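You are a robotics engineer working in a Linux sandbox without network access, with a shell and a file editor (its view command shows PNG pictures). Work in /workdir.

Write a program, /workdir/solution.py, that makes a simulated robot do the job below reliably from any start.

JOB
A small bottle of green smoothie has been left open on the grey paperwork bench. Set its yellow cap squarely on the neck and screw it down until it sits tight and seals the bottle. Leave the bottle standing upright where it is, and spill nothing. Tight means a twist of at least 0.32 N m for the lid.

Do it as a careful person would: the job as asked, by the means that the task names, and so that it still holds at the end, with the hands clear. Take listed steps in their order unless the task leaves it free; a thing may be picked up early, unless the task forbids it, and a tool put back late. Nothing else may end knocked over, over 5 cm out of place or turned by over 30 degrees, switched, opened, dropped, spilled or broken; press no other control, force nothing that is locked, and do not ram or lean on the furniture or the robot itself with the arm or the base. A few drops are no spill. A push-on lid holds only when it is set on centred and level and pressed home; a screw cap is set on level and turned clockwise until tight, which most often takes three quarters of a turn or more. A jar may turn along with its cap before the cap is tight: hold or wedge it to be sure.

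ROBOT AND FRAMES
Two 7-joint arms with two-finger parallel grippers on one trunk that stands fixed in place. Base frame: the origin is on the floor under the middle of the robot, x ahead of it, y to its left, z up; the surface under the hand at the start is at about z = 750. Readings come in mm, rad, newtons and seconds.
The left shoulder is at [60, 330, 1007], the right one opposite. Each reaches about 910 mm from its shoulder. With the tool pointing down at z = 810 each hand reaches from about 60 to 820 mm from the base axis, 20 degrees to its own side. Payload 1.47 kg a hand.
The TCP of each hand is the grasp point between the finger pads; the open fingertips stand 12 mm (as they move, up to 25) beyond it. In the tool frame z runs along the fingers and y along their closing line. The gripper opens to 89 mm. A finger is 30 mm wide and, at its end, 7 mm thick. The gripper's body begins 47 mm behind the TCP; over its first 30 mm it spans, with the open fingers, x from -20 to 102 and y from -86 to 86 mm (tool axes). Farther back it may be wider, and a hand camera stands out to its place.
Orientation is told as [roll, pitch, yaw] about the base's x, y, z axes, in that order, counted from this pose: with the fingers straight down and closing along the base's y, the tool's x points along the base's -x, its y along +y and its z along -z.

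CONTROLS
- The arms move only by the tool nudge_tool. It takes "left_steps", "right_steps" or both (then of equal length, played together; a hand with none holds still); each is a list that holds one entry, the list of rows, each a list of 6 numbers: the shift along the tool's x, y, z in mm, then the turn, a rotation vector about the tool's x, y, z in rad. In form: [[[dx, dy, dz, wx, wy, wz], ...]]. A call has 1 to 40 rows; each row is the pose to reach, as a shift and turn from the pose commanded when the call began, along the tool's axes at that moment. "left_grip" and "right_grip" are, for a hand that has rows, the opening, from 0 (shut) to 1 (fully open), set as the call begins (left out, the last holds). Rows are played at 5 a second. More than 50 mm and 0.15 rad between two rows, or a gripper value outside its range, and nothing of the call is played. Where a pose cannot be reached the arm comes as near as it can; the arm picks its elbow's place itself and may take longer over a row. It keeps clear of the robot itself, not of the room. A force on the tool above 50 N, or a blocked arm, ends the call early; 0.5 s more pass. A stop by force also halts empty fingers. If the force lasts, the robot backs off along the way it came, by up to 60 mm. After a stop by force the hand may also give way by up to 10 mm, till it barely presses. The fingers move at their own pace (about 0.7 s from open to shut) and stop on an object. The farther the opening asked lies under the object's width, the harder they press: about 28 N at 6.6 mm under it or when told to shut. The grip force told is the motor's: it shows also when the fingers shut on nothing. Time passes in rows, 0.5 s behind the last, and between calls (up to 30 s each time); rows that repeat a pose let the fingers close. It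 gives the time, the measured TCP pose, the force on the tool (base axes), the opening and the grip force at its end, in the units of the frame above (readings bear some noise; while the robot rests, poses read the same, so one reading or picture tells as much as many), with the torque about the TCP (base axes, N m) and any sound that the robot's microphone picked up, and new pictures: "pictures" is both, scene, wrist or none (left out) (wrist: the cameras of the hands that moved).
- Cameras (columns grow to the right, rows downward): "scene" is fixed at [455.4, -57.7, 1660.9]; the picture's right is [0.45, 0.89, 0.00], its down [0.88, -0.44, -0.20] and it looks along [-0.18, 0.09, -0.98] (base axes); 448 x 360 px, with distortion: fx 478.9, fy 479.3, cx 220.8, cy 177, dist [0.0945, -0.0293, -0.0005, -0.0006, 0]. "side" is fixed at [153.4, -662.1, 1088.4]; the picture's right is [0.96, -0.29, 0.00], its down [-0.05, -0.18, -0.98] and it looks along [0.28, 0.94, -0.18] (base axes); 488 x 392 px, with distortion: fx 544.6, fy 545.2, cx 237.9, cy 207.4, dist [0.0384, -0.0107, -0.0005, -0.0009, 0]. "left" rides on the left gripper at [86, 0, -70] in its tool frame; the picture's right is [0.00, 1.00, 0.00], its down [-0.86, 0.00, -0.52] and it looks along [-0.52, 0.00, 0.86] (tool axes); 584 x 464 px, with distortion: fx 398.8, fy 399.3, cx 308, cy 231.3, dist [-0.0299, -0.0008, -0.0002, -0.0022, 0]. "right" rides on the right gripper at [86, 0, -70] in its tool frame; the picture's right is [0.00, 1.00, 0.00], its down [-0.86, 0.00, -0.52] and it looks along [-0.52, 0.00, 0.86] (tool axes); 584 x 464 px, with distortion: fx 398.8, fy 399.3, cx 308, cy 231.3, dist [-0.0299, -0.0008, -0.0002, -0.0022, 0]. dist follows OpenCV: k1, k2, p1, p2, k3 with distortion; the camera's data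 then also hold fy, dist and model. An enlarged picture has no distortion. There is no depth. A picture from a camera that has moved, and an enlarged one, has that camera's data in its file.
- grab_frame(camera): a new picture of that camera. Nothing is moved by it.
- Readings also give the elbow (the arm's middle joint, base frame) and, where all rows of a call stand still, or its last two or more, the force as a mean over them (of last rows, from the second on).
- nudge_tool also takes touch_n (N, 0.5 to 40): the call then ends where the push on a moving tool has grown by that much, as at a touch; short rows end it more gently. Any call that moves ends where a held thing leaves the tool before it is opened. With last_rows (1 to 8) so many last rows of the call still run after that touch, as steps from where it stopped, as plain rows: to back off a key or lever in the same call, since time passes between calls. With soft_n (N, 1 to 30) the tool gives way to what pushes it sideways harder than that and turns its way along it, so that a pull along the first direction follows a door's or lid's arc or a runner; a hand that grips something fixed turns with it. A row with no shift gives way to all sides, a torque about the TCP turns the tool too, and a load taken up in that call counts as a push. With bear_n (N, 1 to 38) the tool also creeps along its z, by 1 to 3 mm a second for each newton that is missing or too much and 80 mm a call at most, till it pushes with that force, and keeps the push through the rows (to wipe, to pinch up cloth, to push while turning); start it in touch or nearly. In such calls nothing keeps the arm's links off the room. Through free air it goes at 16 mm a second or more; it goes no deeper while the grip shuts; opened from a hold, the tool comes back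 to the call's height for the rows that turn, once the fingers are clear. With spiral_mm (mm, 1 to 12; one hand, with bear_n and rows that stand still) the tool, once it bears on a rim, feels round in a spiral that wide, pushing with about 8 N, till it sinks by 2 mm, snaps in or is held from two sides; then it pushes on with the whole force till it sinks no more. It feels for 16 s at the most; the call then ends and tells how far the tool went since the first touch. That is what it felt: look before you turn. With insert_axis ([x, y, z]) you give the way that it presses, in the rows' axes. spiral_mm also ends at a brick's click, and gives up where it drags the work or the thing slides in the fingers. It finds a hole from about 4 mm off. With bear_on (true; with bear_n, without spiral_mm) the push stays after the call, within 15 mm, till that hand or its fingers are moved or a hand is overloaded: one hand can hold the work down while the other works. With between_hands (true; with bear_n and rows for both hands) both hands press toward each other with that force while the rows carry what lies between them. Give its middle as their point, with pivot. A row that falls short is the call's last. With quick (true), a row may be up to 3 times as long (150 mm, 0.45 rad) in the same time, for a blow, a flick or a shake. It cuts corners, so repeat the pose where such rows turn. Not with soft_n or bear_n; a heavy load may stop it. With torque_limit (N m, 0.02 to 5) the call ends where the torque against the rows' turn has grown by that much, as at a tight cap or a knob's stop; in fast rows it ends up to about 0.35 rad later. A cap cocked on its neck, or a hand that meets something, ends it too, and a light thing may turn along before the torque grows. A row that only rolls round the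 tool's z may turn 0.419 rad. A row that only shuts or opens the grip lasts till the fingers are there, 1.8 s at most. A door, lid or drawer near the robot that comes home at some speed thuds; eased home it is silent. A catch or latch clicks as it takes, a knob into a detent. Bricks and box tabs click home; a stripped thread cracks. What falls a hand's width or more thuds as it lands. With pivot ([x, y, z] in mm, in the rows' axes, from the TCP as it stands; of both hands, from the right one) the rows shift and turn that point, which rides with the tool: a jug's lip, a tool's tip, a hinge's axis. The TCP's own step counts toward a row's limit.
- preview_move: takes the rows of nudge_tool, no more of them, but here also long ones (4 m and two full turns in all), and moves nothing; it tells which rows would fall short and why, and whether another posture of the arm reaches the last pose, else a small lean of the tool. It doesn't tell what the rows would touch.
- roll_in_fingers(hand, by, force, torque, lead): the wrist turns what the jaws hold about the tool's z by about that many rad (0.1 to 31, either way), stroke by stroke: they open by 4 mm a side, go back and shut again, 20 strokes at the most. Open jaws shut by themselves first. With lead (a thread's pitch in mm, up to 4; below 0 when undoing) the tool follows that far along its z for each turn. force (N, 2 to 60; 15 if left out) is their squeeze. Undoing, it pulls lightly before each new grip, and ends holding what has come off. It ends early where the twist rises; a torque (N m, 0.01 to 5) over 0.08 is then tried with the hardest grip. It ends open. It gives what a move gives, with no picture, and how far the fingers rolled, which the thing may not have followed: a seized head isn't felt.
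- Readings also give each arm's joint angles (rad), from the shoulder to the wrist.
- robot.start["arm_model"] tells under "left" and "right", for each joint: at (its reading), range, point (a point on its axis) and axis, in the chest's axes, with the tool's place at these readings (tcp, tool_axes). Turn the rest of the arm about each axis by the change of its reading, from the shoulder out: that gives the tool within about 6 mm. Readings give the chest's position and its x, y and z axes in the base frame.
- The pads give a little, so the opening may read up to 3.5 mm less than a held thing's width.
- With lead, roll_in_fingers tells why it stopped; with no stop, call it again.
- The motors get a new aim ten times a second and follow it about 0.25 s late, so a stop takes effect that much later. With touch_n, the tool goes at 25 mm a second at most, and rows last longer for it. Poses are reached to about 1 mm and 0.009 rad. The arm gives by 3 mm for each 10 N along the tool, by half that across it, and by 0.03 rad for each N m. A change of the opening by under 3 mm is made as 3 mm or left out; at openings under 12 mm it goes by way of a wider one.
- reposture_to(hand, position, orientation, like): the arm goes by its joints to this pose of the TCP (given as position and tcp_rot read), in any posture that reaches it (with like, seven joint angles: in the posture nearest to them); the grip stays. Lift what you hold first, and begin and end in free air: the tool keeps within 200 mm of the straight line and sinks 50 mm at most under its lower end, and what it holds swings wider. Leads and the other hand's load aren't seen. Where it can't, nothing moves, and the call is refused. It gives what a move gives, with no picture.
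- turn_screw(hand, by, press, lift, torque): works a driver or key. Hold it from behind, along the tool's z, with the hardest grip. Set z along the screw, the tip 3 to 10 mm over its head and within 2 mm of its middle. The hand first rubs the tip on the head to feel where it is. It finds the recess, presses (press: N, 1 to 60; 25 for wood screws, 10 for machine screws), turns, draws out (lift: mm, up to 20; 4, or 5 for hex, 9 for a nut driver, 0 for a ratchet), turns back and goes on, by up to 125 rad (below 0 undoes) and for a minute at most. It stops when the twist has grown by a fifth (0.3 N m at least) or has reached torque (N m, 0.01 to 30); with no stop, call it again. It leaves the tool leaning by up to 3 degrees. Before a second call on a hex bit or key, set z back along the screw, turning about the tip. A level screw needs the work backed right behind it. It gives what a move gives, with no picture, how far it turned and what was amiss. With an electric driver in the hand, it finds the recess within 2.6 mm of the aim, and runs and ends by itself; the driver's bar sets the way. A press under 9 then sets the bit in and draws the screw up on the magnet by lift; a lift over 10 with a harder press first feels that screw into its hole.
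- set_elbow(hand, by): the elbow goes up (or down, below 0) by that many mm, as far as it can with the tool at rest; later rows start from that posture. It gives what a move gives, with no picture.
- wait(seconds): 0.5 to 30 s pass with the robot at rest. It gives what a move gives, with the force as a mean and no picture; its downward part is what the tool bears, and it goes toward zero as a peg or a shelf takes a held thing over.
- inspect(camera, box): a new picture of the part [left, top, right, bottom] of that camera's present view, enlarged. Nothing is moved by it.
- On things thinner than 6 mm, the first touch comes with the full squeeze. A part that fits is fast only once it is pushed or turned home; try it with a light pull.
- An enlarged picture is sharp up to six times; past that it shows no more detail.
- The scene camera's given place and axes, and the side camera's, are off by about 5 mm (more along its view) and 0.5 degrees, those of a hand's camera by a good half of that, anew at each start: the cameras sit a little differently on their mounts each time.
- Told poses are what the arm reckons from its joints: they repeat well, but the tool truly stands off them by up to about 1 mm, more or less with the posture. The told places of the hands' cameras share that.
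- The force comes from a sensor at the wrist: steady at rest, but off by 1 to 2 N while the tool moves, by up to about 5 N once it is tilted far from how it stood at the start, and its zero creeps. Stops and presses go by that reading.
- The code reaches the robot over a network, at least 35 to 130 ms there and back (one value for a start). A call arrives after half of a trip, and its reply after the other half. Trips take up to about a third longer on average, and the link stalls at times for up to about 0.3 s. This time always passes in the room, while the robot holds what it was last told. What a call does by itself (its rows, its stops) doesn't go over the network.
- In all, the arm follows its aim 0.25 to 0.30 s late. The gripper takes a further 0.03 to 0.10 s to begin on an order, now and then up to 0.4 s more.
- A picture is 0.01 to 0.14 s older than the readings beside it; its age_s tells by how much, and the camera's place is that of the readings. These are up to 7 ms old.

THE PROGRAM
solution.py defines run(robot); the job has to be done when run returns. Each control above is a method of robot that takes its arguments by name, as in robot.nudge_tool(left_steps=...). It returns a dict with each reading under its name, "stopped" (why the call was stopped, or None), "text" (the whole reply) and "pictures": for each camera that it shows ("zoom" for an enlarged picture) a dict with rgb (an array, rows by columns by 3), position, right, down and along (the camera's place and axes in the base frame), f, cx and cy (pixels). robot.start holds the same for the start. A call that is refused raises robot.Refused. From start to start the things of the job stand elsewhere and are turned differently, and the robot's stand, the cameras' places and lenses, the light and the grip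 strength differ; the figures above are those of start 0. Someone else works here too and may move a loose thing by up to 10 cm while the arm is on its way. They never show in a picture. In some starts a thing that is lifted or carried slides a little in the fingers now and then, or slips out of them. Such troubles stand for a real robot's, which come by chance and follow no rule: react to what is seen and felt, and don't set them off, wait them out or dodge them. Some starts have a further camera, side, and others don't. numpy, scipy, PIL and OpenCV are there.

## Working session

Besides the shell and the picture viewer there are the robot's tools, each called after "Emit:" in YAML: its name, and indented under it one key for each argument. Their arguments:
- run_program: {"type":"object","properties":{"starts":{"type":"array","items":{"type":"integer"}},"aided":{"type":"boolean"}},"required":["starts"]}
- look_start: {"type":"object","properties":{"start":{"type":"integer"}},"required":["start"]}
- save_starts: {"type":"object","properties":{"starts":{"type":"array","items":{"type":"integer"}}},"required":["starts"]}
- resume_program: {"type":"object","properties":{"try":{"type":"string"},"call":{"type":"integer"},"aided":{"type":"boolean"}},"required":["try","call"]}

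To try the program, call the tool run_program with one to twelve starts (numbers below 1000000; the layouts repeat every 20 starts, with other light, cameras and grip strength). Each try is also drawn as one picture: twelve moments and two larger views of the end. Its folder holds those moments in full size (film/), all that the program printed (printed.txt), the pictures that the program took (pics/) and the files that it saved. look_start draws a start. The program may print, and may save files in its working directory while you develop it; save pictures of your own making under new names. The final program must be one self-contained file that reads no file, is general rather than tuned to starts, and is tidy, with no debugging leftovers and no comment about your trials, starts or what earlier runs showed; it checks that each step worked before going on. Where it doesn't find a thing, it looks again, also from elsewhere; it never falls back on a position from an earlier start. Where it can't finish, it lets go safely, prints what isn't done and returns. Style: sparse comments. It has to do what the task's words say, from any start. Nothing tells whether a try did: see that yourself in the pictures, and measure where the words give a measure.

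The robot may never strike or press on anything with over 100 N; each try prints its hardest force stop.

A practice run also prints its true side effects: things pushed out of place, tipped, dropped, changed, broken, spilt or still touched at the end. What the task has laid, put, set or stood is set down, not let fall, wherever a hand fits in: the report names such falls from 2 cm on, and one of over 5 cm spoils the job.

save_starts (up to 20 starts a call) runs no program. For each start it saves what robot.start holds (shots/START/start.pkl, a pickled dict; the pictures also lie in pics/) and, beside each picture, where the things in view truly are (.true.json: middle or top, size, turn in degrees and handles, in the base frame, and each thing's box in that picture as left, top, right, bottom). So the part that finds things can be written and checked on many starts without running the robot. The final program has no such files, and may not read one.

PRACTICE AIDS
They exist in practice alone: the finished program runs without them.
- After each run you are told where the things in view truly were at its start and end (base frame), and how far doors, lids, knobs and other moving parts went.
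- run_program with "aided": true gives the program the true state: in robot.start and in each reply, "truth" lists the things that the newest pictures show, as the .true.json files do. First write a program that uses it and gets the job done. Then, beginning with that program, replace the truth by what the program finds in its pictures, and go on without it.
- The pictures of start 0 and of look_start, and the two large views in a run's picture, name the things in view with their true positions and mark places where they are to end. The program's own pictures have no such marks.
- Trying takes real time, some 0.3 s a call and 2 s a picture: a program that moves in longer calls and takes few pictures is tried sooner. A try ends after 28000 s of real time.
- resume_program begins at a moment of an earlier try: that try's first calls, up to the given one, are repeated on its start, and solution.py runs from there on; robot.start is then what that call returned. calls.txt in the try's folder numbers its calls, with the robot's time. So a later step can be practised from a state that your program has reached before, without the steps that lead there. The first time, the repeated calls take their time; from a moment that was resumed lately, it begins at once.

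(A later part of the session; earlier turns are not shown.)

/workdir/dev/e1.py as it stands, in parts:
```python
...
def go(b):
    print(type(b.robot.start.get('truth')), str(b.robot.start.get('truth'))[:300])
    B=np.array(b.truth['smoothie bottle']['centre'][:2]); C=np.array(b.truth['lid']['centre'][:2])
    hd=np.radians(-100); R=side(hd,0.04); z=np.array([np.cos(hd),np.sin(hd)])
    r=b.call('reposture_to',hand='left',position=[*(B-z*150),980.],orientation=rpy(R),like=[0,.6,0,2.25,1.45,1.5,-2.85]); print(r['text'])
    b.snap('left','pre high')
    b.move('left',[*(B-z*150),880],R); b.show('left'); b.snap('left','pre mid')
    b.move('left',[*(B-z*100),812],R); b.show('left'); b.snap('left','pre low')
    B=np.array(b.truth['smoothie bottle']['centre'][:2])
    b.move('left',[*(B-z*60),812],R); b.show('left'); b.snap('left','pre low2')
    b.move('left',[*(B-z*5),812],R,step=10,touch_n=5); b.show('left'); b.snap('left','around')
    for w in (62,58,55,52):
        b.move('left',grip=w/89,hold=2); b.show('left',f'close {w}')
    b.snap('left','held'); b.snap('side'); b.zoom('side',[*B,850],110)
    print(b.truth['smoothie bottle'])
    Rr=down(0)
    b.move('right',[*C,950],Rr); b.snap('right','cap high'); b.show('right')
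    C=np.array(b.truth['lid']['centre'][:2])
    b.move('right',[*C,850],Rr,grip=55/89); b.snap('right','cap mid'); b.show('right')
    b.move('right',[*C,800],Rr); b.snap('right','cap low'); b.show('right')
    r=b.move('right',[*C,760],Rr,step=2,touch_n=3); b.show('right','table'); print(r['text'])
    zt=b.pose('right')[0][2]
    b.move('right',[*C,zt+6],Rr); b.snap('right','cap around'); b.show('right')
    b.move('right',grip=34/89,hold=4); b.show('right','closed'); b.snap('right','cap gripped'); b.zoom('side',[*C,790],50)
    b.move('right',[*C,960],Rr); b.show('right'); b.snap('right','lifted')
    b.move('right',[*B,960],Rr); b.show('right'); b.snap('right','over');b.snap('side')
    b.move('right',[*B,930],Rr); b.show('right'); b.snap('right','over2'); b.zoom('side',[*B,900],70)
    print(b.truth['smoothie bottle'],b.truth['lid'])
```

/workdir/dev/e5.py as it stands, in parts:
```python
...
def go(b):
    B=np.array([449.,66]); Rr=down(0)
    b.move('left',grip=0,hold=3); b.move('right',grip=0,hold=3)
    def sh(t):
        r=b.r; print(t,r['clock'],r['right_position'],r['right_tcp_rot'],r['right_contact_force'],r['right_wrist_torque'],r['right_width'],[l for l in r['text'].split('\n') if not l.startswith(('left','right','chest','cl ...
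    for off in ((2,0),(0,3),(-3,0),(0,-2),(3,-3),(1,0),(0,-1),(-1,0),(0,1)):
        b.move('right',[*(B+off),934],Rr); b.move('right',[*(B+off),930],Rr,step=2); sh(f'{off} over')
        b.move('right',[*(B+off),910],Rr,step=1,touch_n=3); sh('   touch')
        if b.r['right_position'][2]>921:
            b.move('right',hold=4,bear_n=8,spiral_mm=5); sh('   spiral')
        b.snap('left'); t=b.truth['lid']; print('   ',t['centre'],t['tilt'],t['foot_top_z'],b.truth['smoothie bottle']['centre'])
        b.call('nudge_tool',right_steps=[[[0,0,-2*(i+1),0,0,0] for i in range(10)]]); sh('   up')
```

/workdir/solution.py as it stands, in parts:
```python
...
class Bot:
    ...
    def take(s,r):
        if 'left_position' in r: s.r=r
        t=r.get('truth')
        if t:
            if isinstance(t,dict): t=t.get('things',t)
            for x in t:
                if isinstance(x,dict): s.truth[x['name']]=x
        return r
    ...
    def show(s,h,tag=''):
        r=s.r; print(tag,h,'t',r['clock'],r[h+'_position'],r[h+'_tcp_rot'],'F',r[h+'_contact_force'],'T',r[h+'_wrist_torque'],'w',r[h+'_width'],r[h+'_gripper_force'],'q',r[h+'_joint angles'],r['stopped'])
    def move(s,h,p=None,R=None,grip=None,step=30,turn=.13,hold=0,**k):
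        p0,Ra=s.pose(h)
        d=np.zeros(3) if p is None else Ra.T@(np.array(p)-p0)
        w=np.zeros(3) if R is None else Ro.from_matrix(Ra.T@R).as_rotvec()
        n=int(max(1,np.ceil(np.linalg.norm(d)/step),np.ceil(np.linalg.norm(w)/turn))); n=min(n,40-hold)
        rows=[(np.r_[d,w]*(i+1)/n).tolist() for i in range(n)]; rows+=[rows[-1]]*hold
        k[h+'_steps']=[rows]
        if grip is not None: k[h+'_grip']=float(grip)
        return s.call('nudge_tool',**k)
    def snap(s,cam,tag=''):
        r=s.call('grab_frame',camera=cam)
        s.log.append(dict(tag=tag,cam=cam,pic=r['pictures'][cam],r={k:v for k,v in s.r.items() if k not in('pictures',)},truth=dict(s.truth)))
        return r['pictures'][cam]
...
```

```bash
cd /workdir; cat > dev/a1.py <<'E'
import pickle, warnings
import numpy as np, cv2
from scipy.spatial.transform import Rotation
np.set_printoptions(precision=2,suppress=True,linewidth=200)
DOWN=np.diag([-1.,1,-1]); UP=np.array([0,0,1.])
def rot(v): return Rotation.from_rotvec(v).as_matrix()
def rotvec(m): return Rotation.from_matrix(m).as_rotvec()
def pointing_down(yaw): return rot(UP*yaw)@DOWN
def pointing_level(h,dip=0.04):
    z=np.array([np.cos(h)*np.cos(dip),np.sin(h)*np.cos(dip),-np.sin(dip)]); y=np.array([np.sin(h),-np.cos(h),0])
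    return np.c_[np.cross(y,z),y,z]
class Link:
    def __init__(s,robot):
        s.robot=robot; s.now=robot.start; s.log=[]; s.truth={}; s.take(robot.start,'start')
    def take(s,r,name):
        if 'left_position' in r: s.now=r
        for x in r.get('truth') or []:
            if x['name'] in('lid','smoothie bottle'):
                o=s.truth.get(x['name'])
                if o and (np.abs(np.subtract(o['centre'],x['centre'])).max()>2 or abs(o['tilt']-x['tilt'])>1):
                    print('   TRUTH',name,s.now['clock'],x['name'],o['centre'],'->',x['centre'],'tilt',x['tilt'],'L',s.now['left_position'],'R',s.now['right_position'],s.now['right_width'])
                s.truth[x['name']]=x
        ex=[l for l in r['text'].split('\n') if not l.startswith(('left','right','chest','clock','truth')) and 'changed by as much' not in l]
        if ex and name!='grab_frame': print('   TEXT',name,str(ex)[:400])
        return r
    def call(s,name,**k): return s.take(getattr(s.robot,name)(**k),name)
class Hand:
    def __init__(s,link,name):
        s.link=link; s.name=name; s.sync()
    def read(s,k): return s.link.now[f'{s.name}_{k}']
    def measured(s): return np.array(s.read('position')),Rotation.from_euler('xyz',s.read('tcp_rot')).as_matrix()@DOWN
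    def sync(s): s.p,s.R=s.measured(); s.n=1
    def play(s,rows,p,R,grip=None,**k):
        k[s.name+'_steps']=[np.array(rows).tolist()]
        if grip is not None: k[s.name+'_grip']=grip/89
        r=s.link.call('nudge_tool',**k)
        mp,mR=s.measured(); e=rotvec(mR@R.T)
        if r['stopped'] or np.linalg.norm(mp-p)>2.5 or np.linalg.norm(e)>.025:
            s.sync(); return False
        s.n=min(s.n+1,5); s.p=p+(mp-p)/s.n; s.R=rot(e/s.n)@R
        return True
    def move(s,p=None,R=None,step=35,turn=.14,hold=0,**k):
        p=s.p if p is None else np.array(p,float); R=s.R if R is None else R
        d=np.r_[s.R.T@(p-s.p),rotvec(s.R.T@R)]
        n=min(40-hold,int(max(1,np.ceil(np.linalg.norm(d[:3])/step),np.ceil(np.linalg.norm(d[3:])/turn))))
        return s.play([d*min(i+1,n)/n for i in range(n+hold)],p,R,**k)
    def spin(s,a,rate=.35,**k):
        n=int(np.ceil(abs(a)/rate))
        return s.play([[0,0,0,0,0,a*(i+1)/n] for i in range(n)],s.p,s.R@rot(UP*a),**k)
    def snap(s,tag,cam=None):
        cam=cam or s.name
        r=s.link.call('grab_frame',camera=cam); pic=r['pictures'][cam]
        s.link.log.append(dict(tag=tag,cam=cam,pic=pic,p=s.p.copy(),R=s.R.copy(),r={k:v for k,v in s.link.now.items() if k not in('pictures','truth')},truth=dict(s.link.truth)))
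        return pic
    def show(s,t): print(t,s.name,s.link.now['clock'],*[s.read(k) for k in('position','tcp_rot','contact_force','wrist_torque','width','gripper_force')],s.read('joint angles')[6])
def box_gap(q,x0,x1,y):
    return np.hypot(max(x0-q[0],q[0]-x1,0),max(abs(q[1])-y,0))
def room(C,yaw,obst):
    R=pointing_down(yaw)[:2,:2]; g=[]
    for P,r in obst:
        q=R.T@(P-C); g.append(min(box_gap(q,-20,20,70),box_gap(q,-33,33,47),box_gap(q,0,112,18))-r)
    return min(g)
def run(robot):
    k=Link(robot)
    try: go(k)
    finally: pickle.dump(k.log,open('log.pkl','wb'))
def go(k):
    L,Rh=Hand(k,'left'),Hand(k,'right')
    bot=lambda: np.array(k.truth['smoothie bottle']['centre'][:2]); cap=lambda: np.array(k.truth['lid']['centre'][:2])
    B=bot(); hd=np.radians(np.interp(B[0],[300,500],[-118,-95])); R=pointing_level(hd); z=np.array([np.cos(hd),np.sin(hd)])
    k.call('reposture_to',hand='left',position=[*(B-z*170),970.],orientation=Rotation.from_matrix(R@DOWN).as_euler('xyz').tolist(),like=[0,.6,0,2.25,1.45,1.5,-2.85]); L.sync(); L.show('posture')
    for s,h,tag in ((170,970,'L1'),(120,860,'L2'),(60,820,'L3'),(5,820,'L4')):
        for _ in range(3):
            B=bot()
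            if tag!='L1': L.move([*(B-z*s),h],R,step=30 if s>10 else 12)
            L.snap(tag)
            if np.abs(bot()-B).max()<4: break
    L.show('around'); L.move(grip=60,hold=1); L.move(grip=0,hold=3); L.show('held'); L.snap('L5'); B=bot()
    C=cap(); Rh.move([*C,990],pointing_down(0)); Rh.snap('R0')
    for _ in range(3):
        C=cap(); obst=[(B,28)]+[(B-z*s,r) for s,r in((0,45),(50,72),(100,55),(160,55),(230,60))]
        q7=Rh.read('joint angles')[6]; yaw0=np.arctan2(-Rh.R[1,0],-Rh.R[0,0])
        c=[(min(room(C,yaw0-a,obst),20)-abs(a),a) for a in np.arange(-2.75-q7,3.2-q7,.1)]; sc,a=max(c); print('yaw turn',a,room(C,yaw0-a,obst),np.linalg.norm(C-B))
        if abs(a)>.05: Rh.spin(a)
        R=pointing_down(yaw0-a if abs(a)>.05 else yaw0)
        if _==0:
            r=k.robot.preview_move(right_steps=[[[0,0,200,0,0,0],[0,0,200,0,0,-1.5]]]); print(r['text'][-600:],[x for x in r if not x.startswith(('left','right'))])
        for h,tag in ((950,'R1'),(850,'R2'),(795,'R3'),(778,'R4')):
            Rh.move([*C,h],R,grip=56,step=30 if h>780 else 6); Rh.snap(tag)
            if np.abs(cap()-C).max()>4: break
        else: break
        Rh.move([*C,990]); Rh.move([*cap(),990])
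    Rh.show('at cap'); Rh.move(grip=0,hold=3); Rh.snap('G0'); Rh.show('gripped')
    def held(tag):
        Rh.snap(tag); t=k.truth['lid']; print(tag,'in hand',Rh.R.T@(t['centre']-Rh.p),t['tilt'],Rh.read('width')); return Rh.read('width')>30
    Rh.move([*C,960]); 
    if not held('G1'): Rh.snap('lost','scene'); return
    q7=Rh.read('joint angles')[6]
    if q7>-2.2: Rh.spin(-2.5-q7)
    R=pointing_down(np.arctan2(-Rh.R[1,0],-Rh.R[0,0]))
    Rh.move([*B,960],R)
    if not held('N1'): Rh.snap('lost','scene'); return
    Rh.move([*B,938],R,step=10)
    if not held('N2'): Rh.snap('lost','scene'); return
    L.snap('N2L')
    Rh.move([*B,910],R,step=2,touch_n=3); Rh.show('touch')
    if Rh.p[2]>921: Rh.move(hold=3,bear_n=8,spiral_mm=4); Rh.sync(); Rh.show('spiral')
    held('S'); L.snap('SL')
    tot=0
    for i in range(40):
        T=Rh.read('wrist_torque')[2] if i else 0
        a=min(.5,max(.06,3.9-tot)) if T<.08 else .08
        if T<.08 and tot>=3.9: a=.2
        Rh.play([[0,0,0,0,0,a/2]]+[[0,0,0,0,0,a]]*3,Rh.p,Rh.R@rot(UP*a),bear_n=6); tot+=a
        print('turn %.2f'%tot,Rh.read('position'),Rh.read('contact_force'),Rh.read('wrist_torque')[2],Rh.read('gripper_force'),Rh.read('joint angles')[6])
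        if Rh.read('wrist_torque')[2]>.52 or tot>5.4: break
    L.snap('TL'); print(k.truth)
    Rh.move(grip=60,hold=2); Rh.sync(); Rh.move(Rh.p+UP*80); Rh.snap('E')
    L.move(grip=89,hold=3); L.move(L.p-np.r_[z,0]*100); L.snap('EL')
E
cp dev/a1.py solution.py
```

```text
(no output)
```

Emit:
run_program:
  starts: [0,1,2,3,5,6,7,8,9,10]
  aided: true

```text
start 0: the program ran to its end; ended at 61 s after 57 calls; force stops 0; side effects: none; picture: runs/008_start0/film.png
truly, at the start (base frame, mm): smoothie bottle middle [485.0, 32.0, 824.0], turned -87.0 degrees; lid middle [440.0, -60.0, 757.0], turned 180.0 degrees; set of invoices middle [625.0, -280.0, 756.0], turned -90.0 degrees; set of invoices middle [625.0, -280.0, 752.0], turned -92.0 degrees; set of order forms middle [625.0, -110.0, 752.0], turned -88.0 degrees
truly, at the end (base frame, mm): smoothie bottle middle [484.0, 32.0, 824.0], turned -86.0 degrees; lid middle [484.0, 32.0, 894.0], turned -162.0 degrees; set of contract pages middle [625.0, 60.0, 752.0], turned -92.0 degrees; training certificate middle [625.0, 230.0, 750.0], its own corners [[524.0, 309.0, 751.0], [517.0, 161.0, 750.0], [726.0, 151.0, 750.0], [734.0, 298.0, 750.0]], 100% lying open; printing calculator zero key middle [755.0, 35.0, 785.0], slid to -0.0 (shut 0.0, open 2.0); set of order forms middle [625.0, -110.0, 752.0], turned -88.0 degrees; printing calculator total key middle [755.0, 10.0, 785.0], slid to -0.0 (shut 0.0, open 2.0); training certificate middle [625.0, 395.0, 750.0], its own corners [[519.0, 466.0, 750.0], [522.0, 318.0, 750.0], [732.0, 323.0, 750.0], [728.0, 471.0, 751.0]], 100% lying open; printing calculator one key middle [780.0, 35.0, 785.0], slid to -0.0 (shut 0.0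, open 2.0); printing calculator two key middle [780.0, 10.0, 785.0], slid to -0.0 (shut 0.0, open 2.0); printing calculator four key middle [805.0, 35.0, 785.0], slid to -0.0 (shut 0.0, open 2.0); label printer print key middle [833.0, 147.0, 838.0], slid to -0.0 (shut 0.0, open 2.0); label printer middle [865.0, 200.0, 792.0], turned -90.0 degrees; set of invoices middle [625.0, -280.0, 756.0], turned -90.0 degrees; printing calculator middle [860.0, -25.0, 778.0], turned -90.0 degrees; set of invoices middle [625.0, -280.0, 752.0], turned -92.0 degrees
truly, parts that move: printing calculator zero key slides from 0 (shut) to 2 (open) mm: -0 at the start, -0 to -0 on the way, -0 at the end; label printer print key slides from 0 (shut) to 2 (open) mm: -0 at the start, -0 to -0 on the way, -0 at the end; printing calculator total key slides from 0 (shut) to 2 (open) mm: -0 at the start, -0 to -0 on the way, -0 at the end; printing calculator one key slides from 0 (shut) to 2 (open) mm: -0 at the start, -0 to -0 on the way, -0 at the end; printing calculator two key slides from 0 (shut) to 2 (open) mm: -0 at the start, -0 to -0 on the way, -0 at the end; printing calculator four key slides from 0 (shut) to 2 (open) mm: -0 at the start, -0 to -0 on the way, -0 at the end; printing calculator three key slides from 0 (shut) to 2 (open) mm: -0 at the start, -0 to -0 on the way, -0 at the end; printing calculator five key slides from 0 (shut) to 2 (open) mm: -0 at the start, -0 to -0 on the way, -0 at the end
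.777
held left 10.0 [485.5, 36.6, 820.3] [-0.138, 1.532, 1.316] [-1.7, 1.7, 3.7] [0.53, -0.05, 0.31] 53.3 27.3 -2.775
yaw turn 4.946 21.66507595749161 101.9803902718557
every row is in reach ['stopped', 'text', 'every row is in reach', 'truth', 'pictures']
at cap right 20.9 [440.4, -59.9, 778.6] [0.0, -0.003, 1.339] [0.4, -0.2, -0.2] [0.03, 0.05, 0.0] 55.9 0.1 2.192
gripped right 22.5 [439.8, -59.9, 778.3] [0.0, -0.003, 1.339] [0.0, -0.1, 0.0] [0.03, 0.01, 0.0] 40.3 27.2 2.194
   TRUTH nudge_tool 24.4 lid [440.0, -60.0, 758.0] -> [440.0, -60.0, 939.0] tilt 0 L [485.5, 36.6, 820.3] R [439.5, -60.2, 960.1] 40.3
G1 in hand [-0.04 -0.09 20.02] 0 40.3
   TRUTH nudge_tool 29.3 lid [440.0, -60.0, 939.0] -> [484.0, 33.0, 940.0] tilt 0 L [485.4, 36.6, 820.3] R [483.9, 32.9, 959.8] 40.0
N1 in hand [-0.02  0.82 19.96] 0 40.0
   TRUTH nudge_tool 30.6 lid [484.0, 33.0, 940.0] -> [483.0, 32.0, 918.0] tilt 0 L [485.5, 36.6, 820.3] R [483.4, 31.8, 938.0] 40.0
N2 in hand [ 0.86  0.02 20.  ] 0 40.0
   TRUTH nudge_tool 34.2 lid [483.0, 32.0, 918.0] -> [484.0, 32.0, 897.0] tilt 0 L [485.6, 36.8, 820.3] R [484.1, 31.9, 916.7] 40.0
touch right 34.2 [484.1, 31.9, 916.7] [0.0, 0.002, -0.018] [-0.3, -0.4, 0.2] [-0.01, -0.03, -0.01] 40.0 28.2 -2.506
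S in hand [ 0.06  0.1  19.7 ] 0 40.0
turn 0.50 [484.2, 32.0, 916.4] [-1.0, -1.4, 6.2] 0.04 27.6 -2.014
turn 1.00 [484.3, 32.0, 915.9] [-2.2, -1.8, 6.6] 0.04 27.8 -1.527
turn 1.50 [484.4, 32.3, 915.6] [-2.1, -1.7, 5.7] 0.02 28.1 -1.042
turn 2.00 [483.9, 32.1, 915.2] [-2.1, -2.2, 5.7] 0.03 27.6 -0.559
turn 2.50 [483.7, 32.1, 914.9] [-2.0, -1.9, 5.3] 0.04 27.7 -0.082
turn 3.00 [483.8, 32.1, 914.4] [-2.5, -1.8, 7.3] 0.04 27.4 0.398
turn 3.50 [483.6, 32.2, 914.1] [-1.7, -1.3, 4.7] 0.01 27.4 0.878
turn 3.90 [483.5, 32.3, 913.8] [-1.9, -1.5, 5.3] 0.01 28.2 1.262
turn 4.10 [483.6, 32.4, 913.7] [-2.6, -2.3, 5.0] 0.01 27.9 1.447
turn 4.30 [483.7, 32.4, 913.6] [-1.6, -1.3, 5.9] 0.15 27.7 1.63
turn 4.38 [483.7, 32.4, 913.5] [-1.4, -2.0, 5.6] 0.25 28.0 1.703
turn 4.46 [483.7, 32.5, 913.5] [-1.4, -1.8, 5.2] 0.36 27.7 1.777
turn 4.54 [483.8, 32.5, 913.4] [-2.4, -2.0, 7.2] 0.44 27.3 1.843
turn 4.62 [483.6, 32.6, 913.4] [-1.4, -2.0, 5.2] 0.54 28.4 1.916
{'smoothie bottle': {'name': 'smoothie bottle', 'centre': [484.0, 32.0, 824.0], 'size': [56.0, 56.0, 148.0], 'yaw': -87.0, 'tilt': 0, 'foot_top_z': [750.0, 898.0]}, 'lid': {'name': 'lid', 'centre': [484.0, 32.0, 894.0], 'size': [41.0, 41.0, 15.0], 'yaw': -163.0, 'tilt': 0, 'foot_top_z': [887.0, 902.0]}}

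start 1: the program ran to its end; ended at 30 s after 31 calls; force stops 0; side effects: smoothie bottle is still touched; picture: runs/008_start1/film.png
truly, at the start (base frame, mm): smoothie bottle middle [442.0, 24.0, 824.0], turned 111.0 degrees; lid middle [440.0, -60.0, 757.0], turned 180.0 degrees; training certificate middle [625.0, 230.0, 750.0], its own corners [[524.0, 309.0, 751.0], [517.0, 161.0, 750.0], [726.0, 151.0, 750.0], [734.0, 298.0, 750.0]], 100% lying open; set of contract pages middle [625.0, 60.0, 752.0], turned -92.0 degrees; set of invoices middle [625.0, -280.0, 756.0], turned -90.0 degrees; set of invoices middle [625.0, -280.0, 752.0], turned -92.0 degrees; set of order forms middle [625.0, -110.0, 752.0], turned -88.0 degrees; training certificate middle [625.0, 395.0, 750.0], its own corners [[519.0, 466.0, 750.0], [522.0, 318.0, 750.0], [732.0, 323.0, 750.0], [728.0, 471.0, 751.0]], 100% lying open; printing calculator zero key middle [755.0, 35.0, 785.0], slid to -0.0 (shut 0.0, open 2.0); printing calculator total key middle [755.0, 10.0, 785.0], slid to -0.0 (shut 0.0, open 2.0); label printer print key middle [833.0, 147.0, 838.0], slid to -0.0 (shut 0.0, open 2.0); printing calculator one key middle [780.0, 35.0, 785.0], slid to -0.0 (shut 0.0, open 2.0); printing calculator power switch middle [759.0, -87.0, 787.0], turned to -12.0 degrees (shut -12.0, open 12.0)
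truly, at the end (base frame, mm): smoothie bottle middle [441.0, 24.0, 824.0], turned 112.0 degrees; lid middle [528.0, 62.0, 761.0], turned 42.0 degrees; set of contract pages middle [625.0, 60.0, 752.0], turned -92.0 degrees; set of order forms middle [625.0, -110.0, 752.0], turned -88.0 degrees; training certificate middle [625.0, 230.0, 750.0], its own corners [[524.0, 309.0, 751.0], [517.0, 161.0, 750.0], [726.0, 151.0, 750.0], [734.0, 298.0, 750.0]], 100% lying open; printing calculator zero key middle [755.0, 35.0, 785.0], slid to -0.0 (shut 0.0, open 2.0); printing calculator total key middle [755.0, 10.0, 785.0], slid to -0.0 (shut 0.0, open 2.0); printing calculator power switch middle [759.0, -87.0, 787.0], turned to -12.0 degrees (shut -12.0, open 12.0); printing calculator one key middle [780.0, 35.0, 785.0], slid to -0.0 (shut 0.0, open 2.0); printing calculator two key middle [780.0, 10.0, 785.0], slid to -0.0 (shut 0.0, open 2.0); printing calculator three key middle [780.0, -15.0, 785.0], slid to -0.0 (shut 0.0, open 2.0); printing calculator plus key middle [780.0, -40.0, 785.0], slid to -0.0 (shut 0.0, open 2.0); printing calculator four key middle [805.0, 35.0, 785.0], slid to -0.0 (shut 0.0, open 2.0); printing calculator five key middle [805.0, 10.0, 785.0], slid to -0.0 (shut 0.0, open 2.0); set of invoices middle [625.0, -280.0, 756.0], turned -90.0 degrees; set of invoices middle [625.0, -280.0, 752.0], turned -92.0 degrees
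truly, parts that move: printing calculator zero key slides from 0 (shut) to 2 (open) mm: -0 at the start, -0 to -0 on the way, -0 at the end; printing calculator total key slides from 0 (shut) to 2 (open) mm: -0 at the start, -0 to -0 on the way, -0 at the end; label printer print key slides from 0 (shut) to 2 (open) mm: -0 at the start, -0 to -0 on the way, -0 at the end; printing calculator one key slides from 0 (shut) to 2 (open) mm: -0 at the start, -0 to -0 on the way, -0 at the end; printing calculator power switch turns from -12 (shut) to 12 (open) degrees: -12 at the start, -12 to -12 on the way, -12 at the end; printing calculator two key slides from 0 (shut) to 2 (open) mm: -0 at the start, -0 to -0 on the way, -0 at the end; printing calculator four key slides from 0 (shut) to 2 (open) mm: -0 at the start, -0 to -0 on the way, -0 at the end; printing calculator three key slides from 0 (shut) to 2 (open) mm: -0 at the start, -0 to -0 on the way, -0 at the end
posture left 2.2 [476.3, 191.0, 970.2] [0.044, 1.529, 1.411] [-0.7, 0.7, -0.5] [-0.07, 0.01, 0.12] 88.9 0.1 -2.519
around left 7.3 [443.3, 29.1, 820.1] [-0.016, 1.532, 1.349] [-0.6, 0.5, -0.2] [-0.02, 0.02, 0.1] 88.9 0.0 -2.801
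held left 10.5 [443.3, 29.0, 820.3] [-0.04, 1.532, 1.326] [-0.8, 0.5, -0.3] [-0.04, 0.0, 0.13] 53.6 23.5 -2.801
yaw turn 4.737 5.998060904006692 84.00595217006948
every row is in reach ['stopped', 'text', 'every row is in reach', 'truth', 'pictures']
at cap right 22.7 [439.9, -59.4, 778.5] [-0.004, 0.002, 1.548] [0.0, 0.0, -0.3] [0.01, 0.0, -0.01] 55.9 0.0 1.979
gripped right 24.7 [439.9, -59.6, 778.5] [-0.005, 0.002, 1.545] [0.0, -0.3, 0.1] [0.05, 0.0, 0.0] 40.3 24.1 1.983
   TRUTH nudge_tool 26.6 lid [440.0, -60.0, 758.0] -> [441.0, -61.0, 940.0] tilt 0 L [443.3, 28.9, 820.3] R [440.2, -60.4, 960.6] 40.3
G1 in hand [ 0.9  -0.96 20.12] 0 40.3
   TRUTH nudge_tool 28.4 lid [441.0, -61.0, 940.0] -> [528.0, 62.0, 761.0] tilt 180 L [443.3, 28.9, 820.3] R [440.2, -60.0, 960.1] 0.0
   TEXT nudge_tool ['heard: thud', 'stopped in row 5 (right hand): the held thing left the tool; the commanded pose is now the measured one']
N1 in hand [ 79.94 -51.09 198.6 ] 180 0.0

start 2: the program ran to its end; ended at 55 s after 57 calls; force stops 0; side effects: none; picture: runs/008_start2/film.png
truly, at the start (base frame, mm): smoothie bottle middle [418.0, 9.0, 824.0], turned -5.0 degrees; lid middle [440.0, -110.0, 757.0], turned 180.0 degrees; set of order forms middle [625.0, -160.0, 752.0], turned -88.0 degrees; set of invoices middle [625.0, -330.0, 756.0], turned -90.0 degrees; set of invoices middle [625.0, -330.0, 752.0], turned -92.0 degrees; training certificate middle [625.0, 180.0, 750.0], its own corners [[524.0, 259.0, 751.0], [517.0, 111.0, 750.0], [726.0, 101.0, 750.0], [734.0, 248.0, 750.0]], 100% lying open
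truly, at the end (base frame, mm): smoothie bottle middle [419.0, 9.0, 824.0], turned -3.0 degrees; lid middle [419.0, 9.0, 894.0], turned -45.0 degrees; training certificate middle [625.0, 180.0, 750.0], its own corners [[524.0, 259.0, 751.0], [517.0, 111.0, 750.0], [726.0, 101.0, 750.0], [734.0, 248.0, 750.0]], 100% lying open; set of contract pages middle [625.0, 10.0, 752.0], turned -92.0 degrees; training certificate middle [625.0, 345.0, 750.0], its own corners [[519.0, 416.0, 750.0], [522.0, 268.0, 750.0], [732.0, 273.0, 750.0], [728.0, 421.0, 751.0]], 100% lying open; set of order forms middle [625.0, -160.0, 752.0], turned -88.0 degrees; printing calculator zero key middle [755.0, -15.0, 785.0], slid to -0.0 (shut 0.0, open 2.0); pencil middle [622.0, 490.0, 753.0], turned -179.0 degrees; pencil middle [622.0, 520.0, 753.0], turned 178.0 degrees
truly, parts that move: printing calculator zero key slides from 0 (shut) to 2 (open) mm: -0 at the start, -0 to -0 on the way, -0 at the end; label printer print key slides from 0 (shut) to 2 (open) mm: -0 at the start, -0 to -0 on the way, -0 at the end; printing calculator total key slides from 0 (shut) to 2 (open) mm: -0 at the start, -0 to -0 on the way, -0 at the end; printing calculator one key slides from 0 (shut) to 2 (open) mm: -0 at the start, -0 to -0 on the way, -0 at the end; printing calculator two key slides from 0 (shut) to 2 (open) mm: -0 at the start, -0 to -0 on the way, -0 at the end; printing calculator four key slides from 0 (shut) to 2 (open) mm: -0 at the start, -0 to -0 on the way, -0 at the end; printing calculator three key slides from 0 (shut) to 2 (open) mm: -0 at the start, -0 to -0 on the way, -0 at the end; printing calculator five key slides from 0 (shut) to 2 (open) mm: -0 at the start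, -0 to -0 on the way, -0 at the end
2, 0.17] 88.8 0.0 -2.805
held left 10.0 [420.1, 14.2, 820.0] [-0.057, 1.529, 1.262] [-0.4, 3.9, 1.6] [0.24, -0.1, 0.19] 52.8 27.0 -2.812
yaw turn 0.571 18.43533517992948 119.85407794480753
every row is in reach ['stopped', 'text', 'every row is in reach', 'truth', 'pictures']
at cap right 17.9 [440.5, -109.7, 778.1] [0.002, 0.004, -0.572] [-0.1, 0.0, -0.1] [0.01, -0.01, 0.0] 56.0 0.1 -2.471
gripped right 19.5 [440.4, -109.6, 778.2] [0.003, 0.002, -0.572] [0.3, -0.1, -0.1] [0.02, 0.06, 0.0] 40.4 28.0 -2.471
   TRUTH nudge_tool 21.4 lid [441.0, -109.0, 758.0] -> [439.0, -110.0, 940.0] tilt 0 L [420.1, 14.2, 820.0] R [439.4, -110.4, 960.2] 40.4
G1 in hand [ 0.77 -0.43 20.04] 0 40.4
   TRUTH nudge_tool 23.9 lid [439.0, -110.0, 939.0] -> [419.0, 8.0, 939.0] tilt 0 L [420.0, 14.2, 820.0] R [419.2, 8.2, 959.9] 40.4
N1 in hand [ 0.05 -0.04 20.98] 0 40.4
   TRUTH nudge_tool 25.2 lid [419.0, 8.0, 939.0] -> [418.0, 9.0, 917.0] tilt 0 L [419.9, 14.2, 820.0] R [418.3, 8.9, 938.0] 40.4
N2 in hand [ 0.79  0.89 21.  ] 0 40.4
   TRUTH nudge_tool 28.5 lid [418.0, 9.0, 917.0] -> [419.0, 9.0, 897.0] tilt 0 L [420.3, 14.3, 819.9] R [418.9, 8.7, 918.0] 40.4
touch right 28.5 [418.9, 8.7, 918.0] [0.001, 0.0, 0.089] [-0.1, -0.2, 0.5] [0.03, 0.03, 0.0] 40.4 27.6 -2.19
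S in hand [-0.04 -0.73 21.  ] 0 40.4
turn 0.50 [419.1, 8.7, 917.6] [-0.7, -1.3, 5.6] 0.04 28.0 -1.731
turn 1.00 [419.1, 9.0, 917.5] [-1.2, -2.0, 6.2] 0.04 27.8 -1.257
turn 1.50 [418.9, 9.0, 917.2] [-1.3, -2.6, 7.0] 0.03 27.7 -0.778
turn 2.00 [418.6, 8.6, 916.8] [-0.4, -0.9, 4.2] 0.03 27.9 -0.297
turn 2.50 [418.6, 8.7, 916.5] [-0.7, -1.1, 5.8] 0.02 27.9 0.194
turn 3.00 [418.6, 8.8, 916.0] [-0.8, -0.9, 5.8] 0.03 27.8 0.688
turn 3.50 [418.6, 9.1, 915.7] [-0.6, 0.4, 5.4] 0.05 27.7 1.182
turn 3.90 [418.5, 8.9, 915.6] [-2.5, -1.5, 5.8] -0.01 27.3 1.578
turn 4.10 [418.6, 9.1, 915.5] [-1.2, -1.3, 5.8] 0.01 27.0 1.778
turn 4.30 [418.4, 8.9, 915.4] [-0.2, -0.4, 5.7] 0.14 28.2 1.969
turn 4.38 [418.2, 9.0, 915.4] [-0.6, -1.1, 4.1] 0.24 27.7 2.047
turn 4.46 [418.4, 9.1, 915.3] [0.0, -0.9, 5.8] 0.34 28.1 2.126
turn 4.54 [418.4, 9.1, 915.2] [-0.1, -0.9, 6.3] 0.43 28.1 2.197
turn 4.62 [418.2, 9.1, 915.2] [-0.1, -0.7, 4.4] 0.55 27.5 2.278
{'smoothie bottle': {'name': 'smoothie bottle', 'centre': [419.0, 8.0, 824.0], 'size': [56.0, 56.0, 148.0], 'yaw': -4.0, 'tilt': 0, 'foot_top_z': [750.0, 898.0]}, 'lid': {'name': 'lid', 'centre': [419.0, 9.0, 894.0], 'size': [41.0, 41.0, 15.0], 'yaw': -46.0, 'tilt': 0, 'foot_top_z': [887.0, 902.0]}}

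start 3: the program ran to its end; ended at 58 s after 57 calls; force stops 0; side effects: none; picture: runs/008_start3/film.png
truly, at the start (base frame, mm): smoothie bottle middle [435.0, 79.0, 824.0], turned -53.0 degrees; lid middle [440.0, -60.0, 757.0], turned 180.0 degrees; set of order forms middle [625.0, -110.0, 752.0], turned -88.0 degrees; set of invoices middle [625.0, -280.0, 756.0], turned -90.0 degrees; set of invoices middle [625.0, -280.0, 752.0], turned -92.0 degrees; set of contract pages middle [625.0, 60.0, 752.0], turned -92.0 degrees; printing calculator power switch middle [759.0, -87.0, 787.0], turned to -12.0 degrees (shut -12.0, open 12.0); training certificate middle [625.0, 230.0, 750.0], its own corners [[524.0, 309.0, 751.0], [517.0, 161.0, 750.0], [726.0, 151.0, 750.0], [734.0, 298.0, 750.0]], 100% lying open; printing calculator total key middle [755.0, 10.0, 785.0], slid to -0.0 (shut 0.0, open 2.0); printing calculator plus key middle [780.0, -40.0, 785.0], slid to -0.0 (shut 0.0, open 2.0)
truly, at the end (base frame, mm): smoothie bottle middle [435.0, 79.0, 824.0], turned -57.0 degrees; lid middle [435.0, 79.0, 894.0], turned -87.0 degrees; training certificate middle [625.0, 230.0, 750.0], its own corners [[524.0, 309.0, 751.0], [517.0, 161.0, 750.0], [726.0, 151.0, 750.0], [734.0, 298.0, 750.0]], 100% lying open; set of contract pages middle [625.0, 60.0, 752.0], turned -92.0 degrees; training certificate middle [625.0, 395.0, 750.0], its own corners [[519.0, 466.0, 750.0], [522.0, 318.0, 750.0], [732.0, 323.0, 750.0], [728.0, 471.0, 751.0]], 100% lying open; printing calculator zero key middle [755.0, 35.0, 785.0], slid to -0.0 (shut 0.0, open 2.0); set of order forms middle [625.0, -110.0, 752.0], turned -88.0 degrees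; printing calculator total key middle [755.0, 10.0, 785.0], slid to -0.0 (shut 0.0, open 2.0); printing calculator one key middle [780.0, 35.0, 785.0], slid to -0.0 (shut 0.0, open 2.0); printing calculator two key middle [780.0, 10.0, 785.0], slid to -0.0 (shut 0.0, open 2.0); label printer print key middle [833.0, 147.0, 838.0], slid to -0.0 (shut 0.0, open 2.0); printing calculator four key middle [805.0, 35.0, 785.0], slid to -0.0 (shut 0.0, open 2.0); printing calculator three key middle [780.0, -15.0, 785.0], slid to -0.0 (shut 0.0, open 2.0); printing calculator five key middle [805.0, 10.0, 785.0], slid to -0.0 (shut 0.0, open 2.0); printing calculator plus key middle [780.0, -40.0, 785.0], slid to -0.0 (shut 0.0, open 2.0); pencil middle [622.0, 540.0, 753.0], turned -179.0 degrees
truly, parts that move: printing calculator power switch turns from -12 (shut) to 12 (open) degrees: -12 at the start, -12 to -12 on the way, -12 at the end; printing calculator total key slides from 0 (shut) to 2 (open) mm: -0 at the start, -0 to -0 on the way, -0 at the end; printing calculator plus key slides from 0 (shut) to 2 (open) mm: -0 at the start, -0 to -0 on the way, -0 at the end; label printer print key slides from 0 (shut) to 2 (open) mm: -0 at the start, -0 to -0 on the way, -0 at the end; printing calculator zero key slides from 0 (shut) to 2 (open) mm: -0 at the start, -0 to -0 on the way, -0 at the end; printing calculator one key slides from 0 (shut) to 2 (open) mm: -0 at the start, -0 to -0 on the way, -0 at the end; printing calculator two key slides from 0 (shut) to 2 (open) mm: -0 at the start, -0 to -0 on the way, -0 at the end; printing calculator four key slides from 0 (shut) to 2 (open) mm: -0 at the start, -0 to -0 on the way, -0 at the end
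lid [440.0, -59.0, 758.0] -> [439.0, -61.0, 940.0] tilt 0 L [436.4, 84.3, 820.2] R [439.4, -60.9, 960.4] 40.4
G1 in hand [ 0.88 -0.82 20.08] 0 40.4
   TRUTH nudge_tool 22.2 lid [439.0, -61.0, 940.0] -> [434.0, 80.0, 940.0] tilt 0 L [436.3, 84.3, 820.2] R [434.6, 79.5, 960.2] 40.4
N1 in hand [ 0.92  0.9  20.04] 0 40.4
   TRUTH nudge_tool 23.5 lid [434.0, 80.0, 940.0] -> [434.0, 79.0, 918.0] tilt 0 L [436.4, 84.3, 820.2] R [434.4, 79.2, 938.5] 40.4
N2 in hand [ 0.88 -0.04 20.1 ] 0 40.4
   TRUTH nudge_tool 26.0 lid [434.0, 79.0, 918.0] -> [434.0, 80.0, 906.0] tilt 0 L [436.4, 84.3, 820.2] R [434.9, 79.6, 926.3] 40.4
touch right 26.0 [434.9, 79.6, 926.3] [0.0, 0.0, -0.002] [-0.3, 0.0, 0.7] [0.0, 0.01, -0.01] 40.4 28.0 -2.545
   TRUTH nudge_tool 30.6 lid [434.0, 80.0, 906.0] -> [434.0, 78.0, 897.0] tilt 0 L [436.1, 83.9, 820.2] R [434.6, 77.7, 917.7] 40.4
   TEXT nudge_tool ['the right tool went since the first touch: [-1.0, -2.0, -8.3]', 'stopped in row 4 (right hand): it sank and bears again, or is held from two sides; the commanded pose is now the measured one']
spiral right 30.6 [434.6, 77.7, 917.7] [0.002, 0.0, 0.0] [0.6, 0.4, 0.4] [0.04, -0.02, 0.0] 40.4 28.1 -2.548
S in hand [ 0.6   0.26 20.7 ] 0 40.4
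turn 0.50 [435.0, 78.1, 917.3] [-0.9, -1.4, 5.2] 0.0 27.5 -2.075
turn 1.00 [435.3, 77.8, 917.1] [-1.2, -1.1, 5.5] 0.04 28.0 -1.597
turn 1.50 [435.3, 78.0, 916.8] [-1.5, -1.3, 5.0] 0.03 27.4 -1.122
turn 2.00 [434.9, 77.8, 916.1] [-1.1, -0.2, 5.2] 0.04 27.6 -0.653
turn 2.50 [434.8, 78.2, 915.9] [-2.4, -1.6, 5.8] 0.04 27.5 -0.192
turn 3.00 [434.8, 78.3, 915.7] [-0.5, -0.6, 5.1] 0.04 28.1 0.274
turn 3.50 [435.0, 78.3, 915.4] [-1.4, -0.3, 5.4] 0.04 28.0 0.737
turn 3.90 [434.9, 78.3, 915.2] [-2.4, -0.6, 4.7] 0.02 27.4 1.11
turn 4.10 [435.1, 78.5, 915.0] [-1.5, 0.2, 5.3] 0.04 28.0 1.297
turn 4.30 [435.0, 78.5, 914.8] [-0.9, -0.3, 5.5] 0.13 27.7 1.477
turn 4.38 [435.1, 78.6, 914.8] [-1.1, -0.9, 5.1] 0.24 27.8 1.55
turn 4.46 [435.3, 78.3, 914.8] [-1.1, 0.4, 4.8] 0.34 27.6 1.621
turn 4.54 [435.0, 78.3, 914.7] [-1.0, 0.3, 5.3] 0.43 27.9 1.691
turn 4.62 [434.9, 78.8, 914.7] [-1.0, 0.5, 5.6] 0.47 27.4 1.766
turn 4.70 [435.0, 78.9, 914.6] [-1.5, -0.1, 6.8] 0.57 27.8 1.836
{'smoothie bottle': {'name': 'smoothie bottle', 'centre': [435.0, 79.0, 824.0], 'size': [56.0, 56.0, 148.0], 'yaw': -58.0, 'tilt': 0, 'foot_top_z': [750.0, 898.0]}, 'lid': {'name': 'lid', 'centre': [435.0, 79.0, 894.0], 'size': [41.0, 41.0, 15.0], 'yaw': -88.0, 'tilt': 0, 'foot_top_z': [887.0, 902.0]}}

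start 5: the program ran to its end; ended at 68 s after 58 calls; force stops 0; side effects: none; picture: runs/008_start5/film.png
truly, at the start (base frame, mm): smoothie bottle middle [493.0, -16.0, 824.0], turned 124.0 degrees; lid middle [490.0, -110.0, 757.0], turned 180.0 degrees
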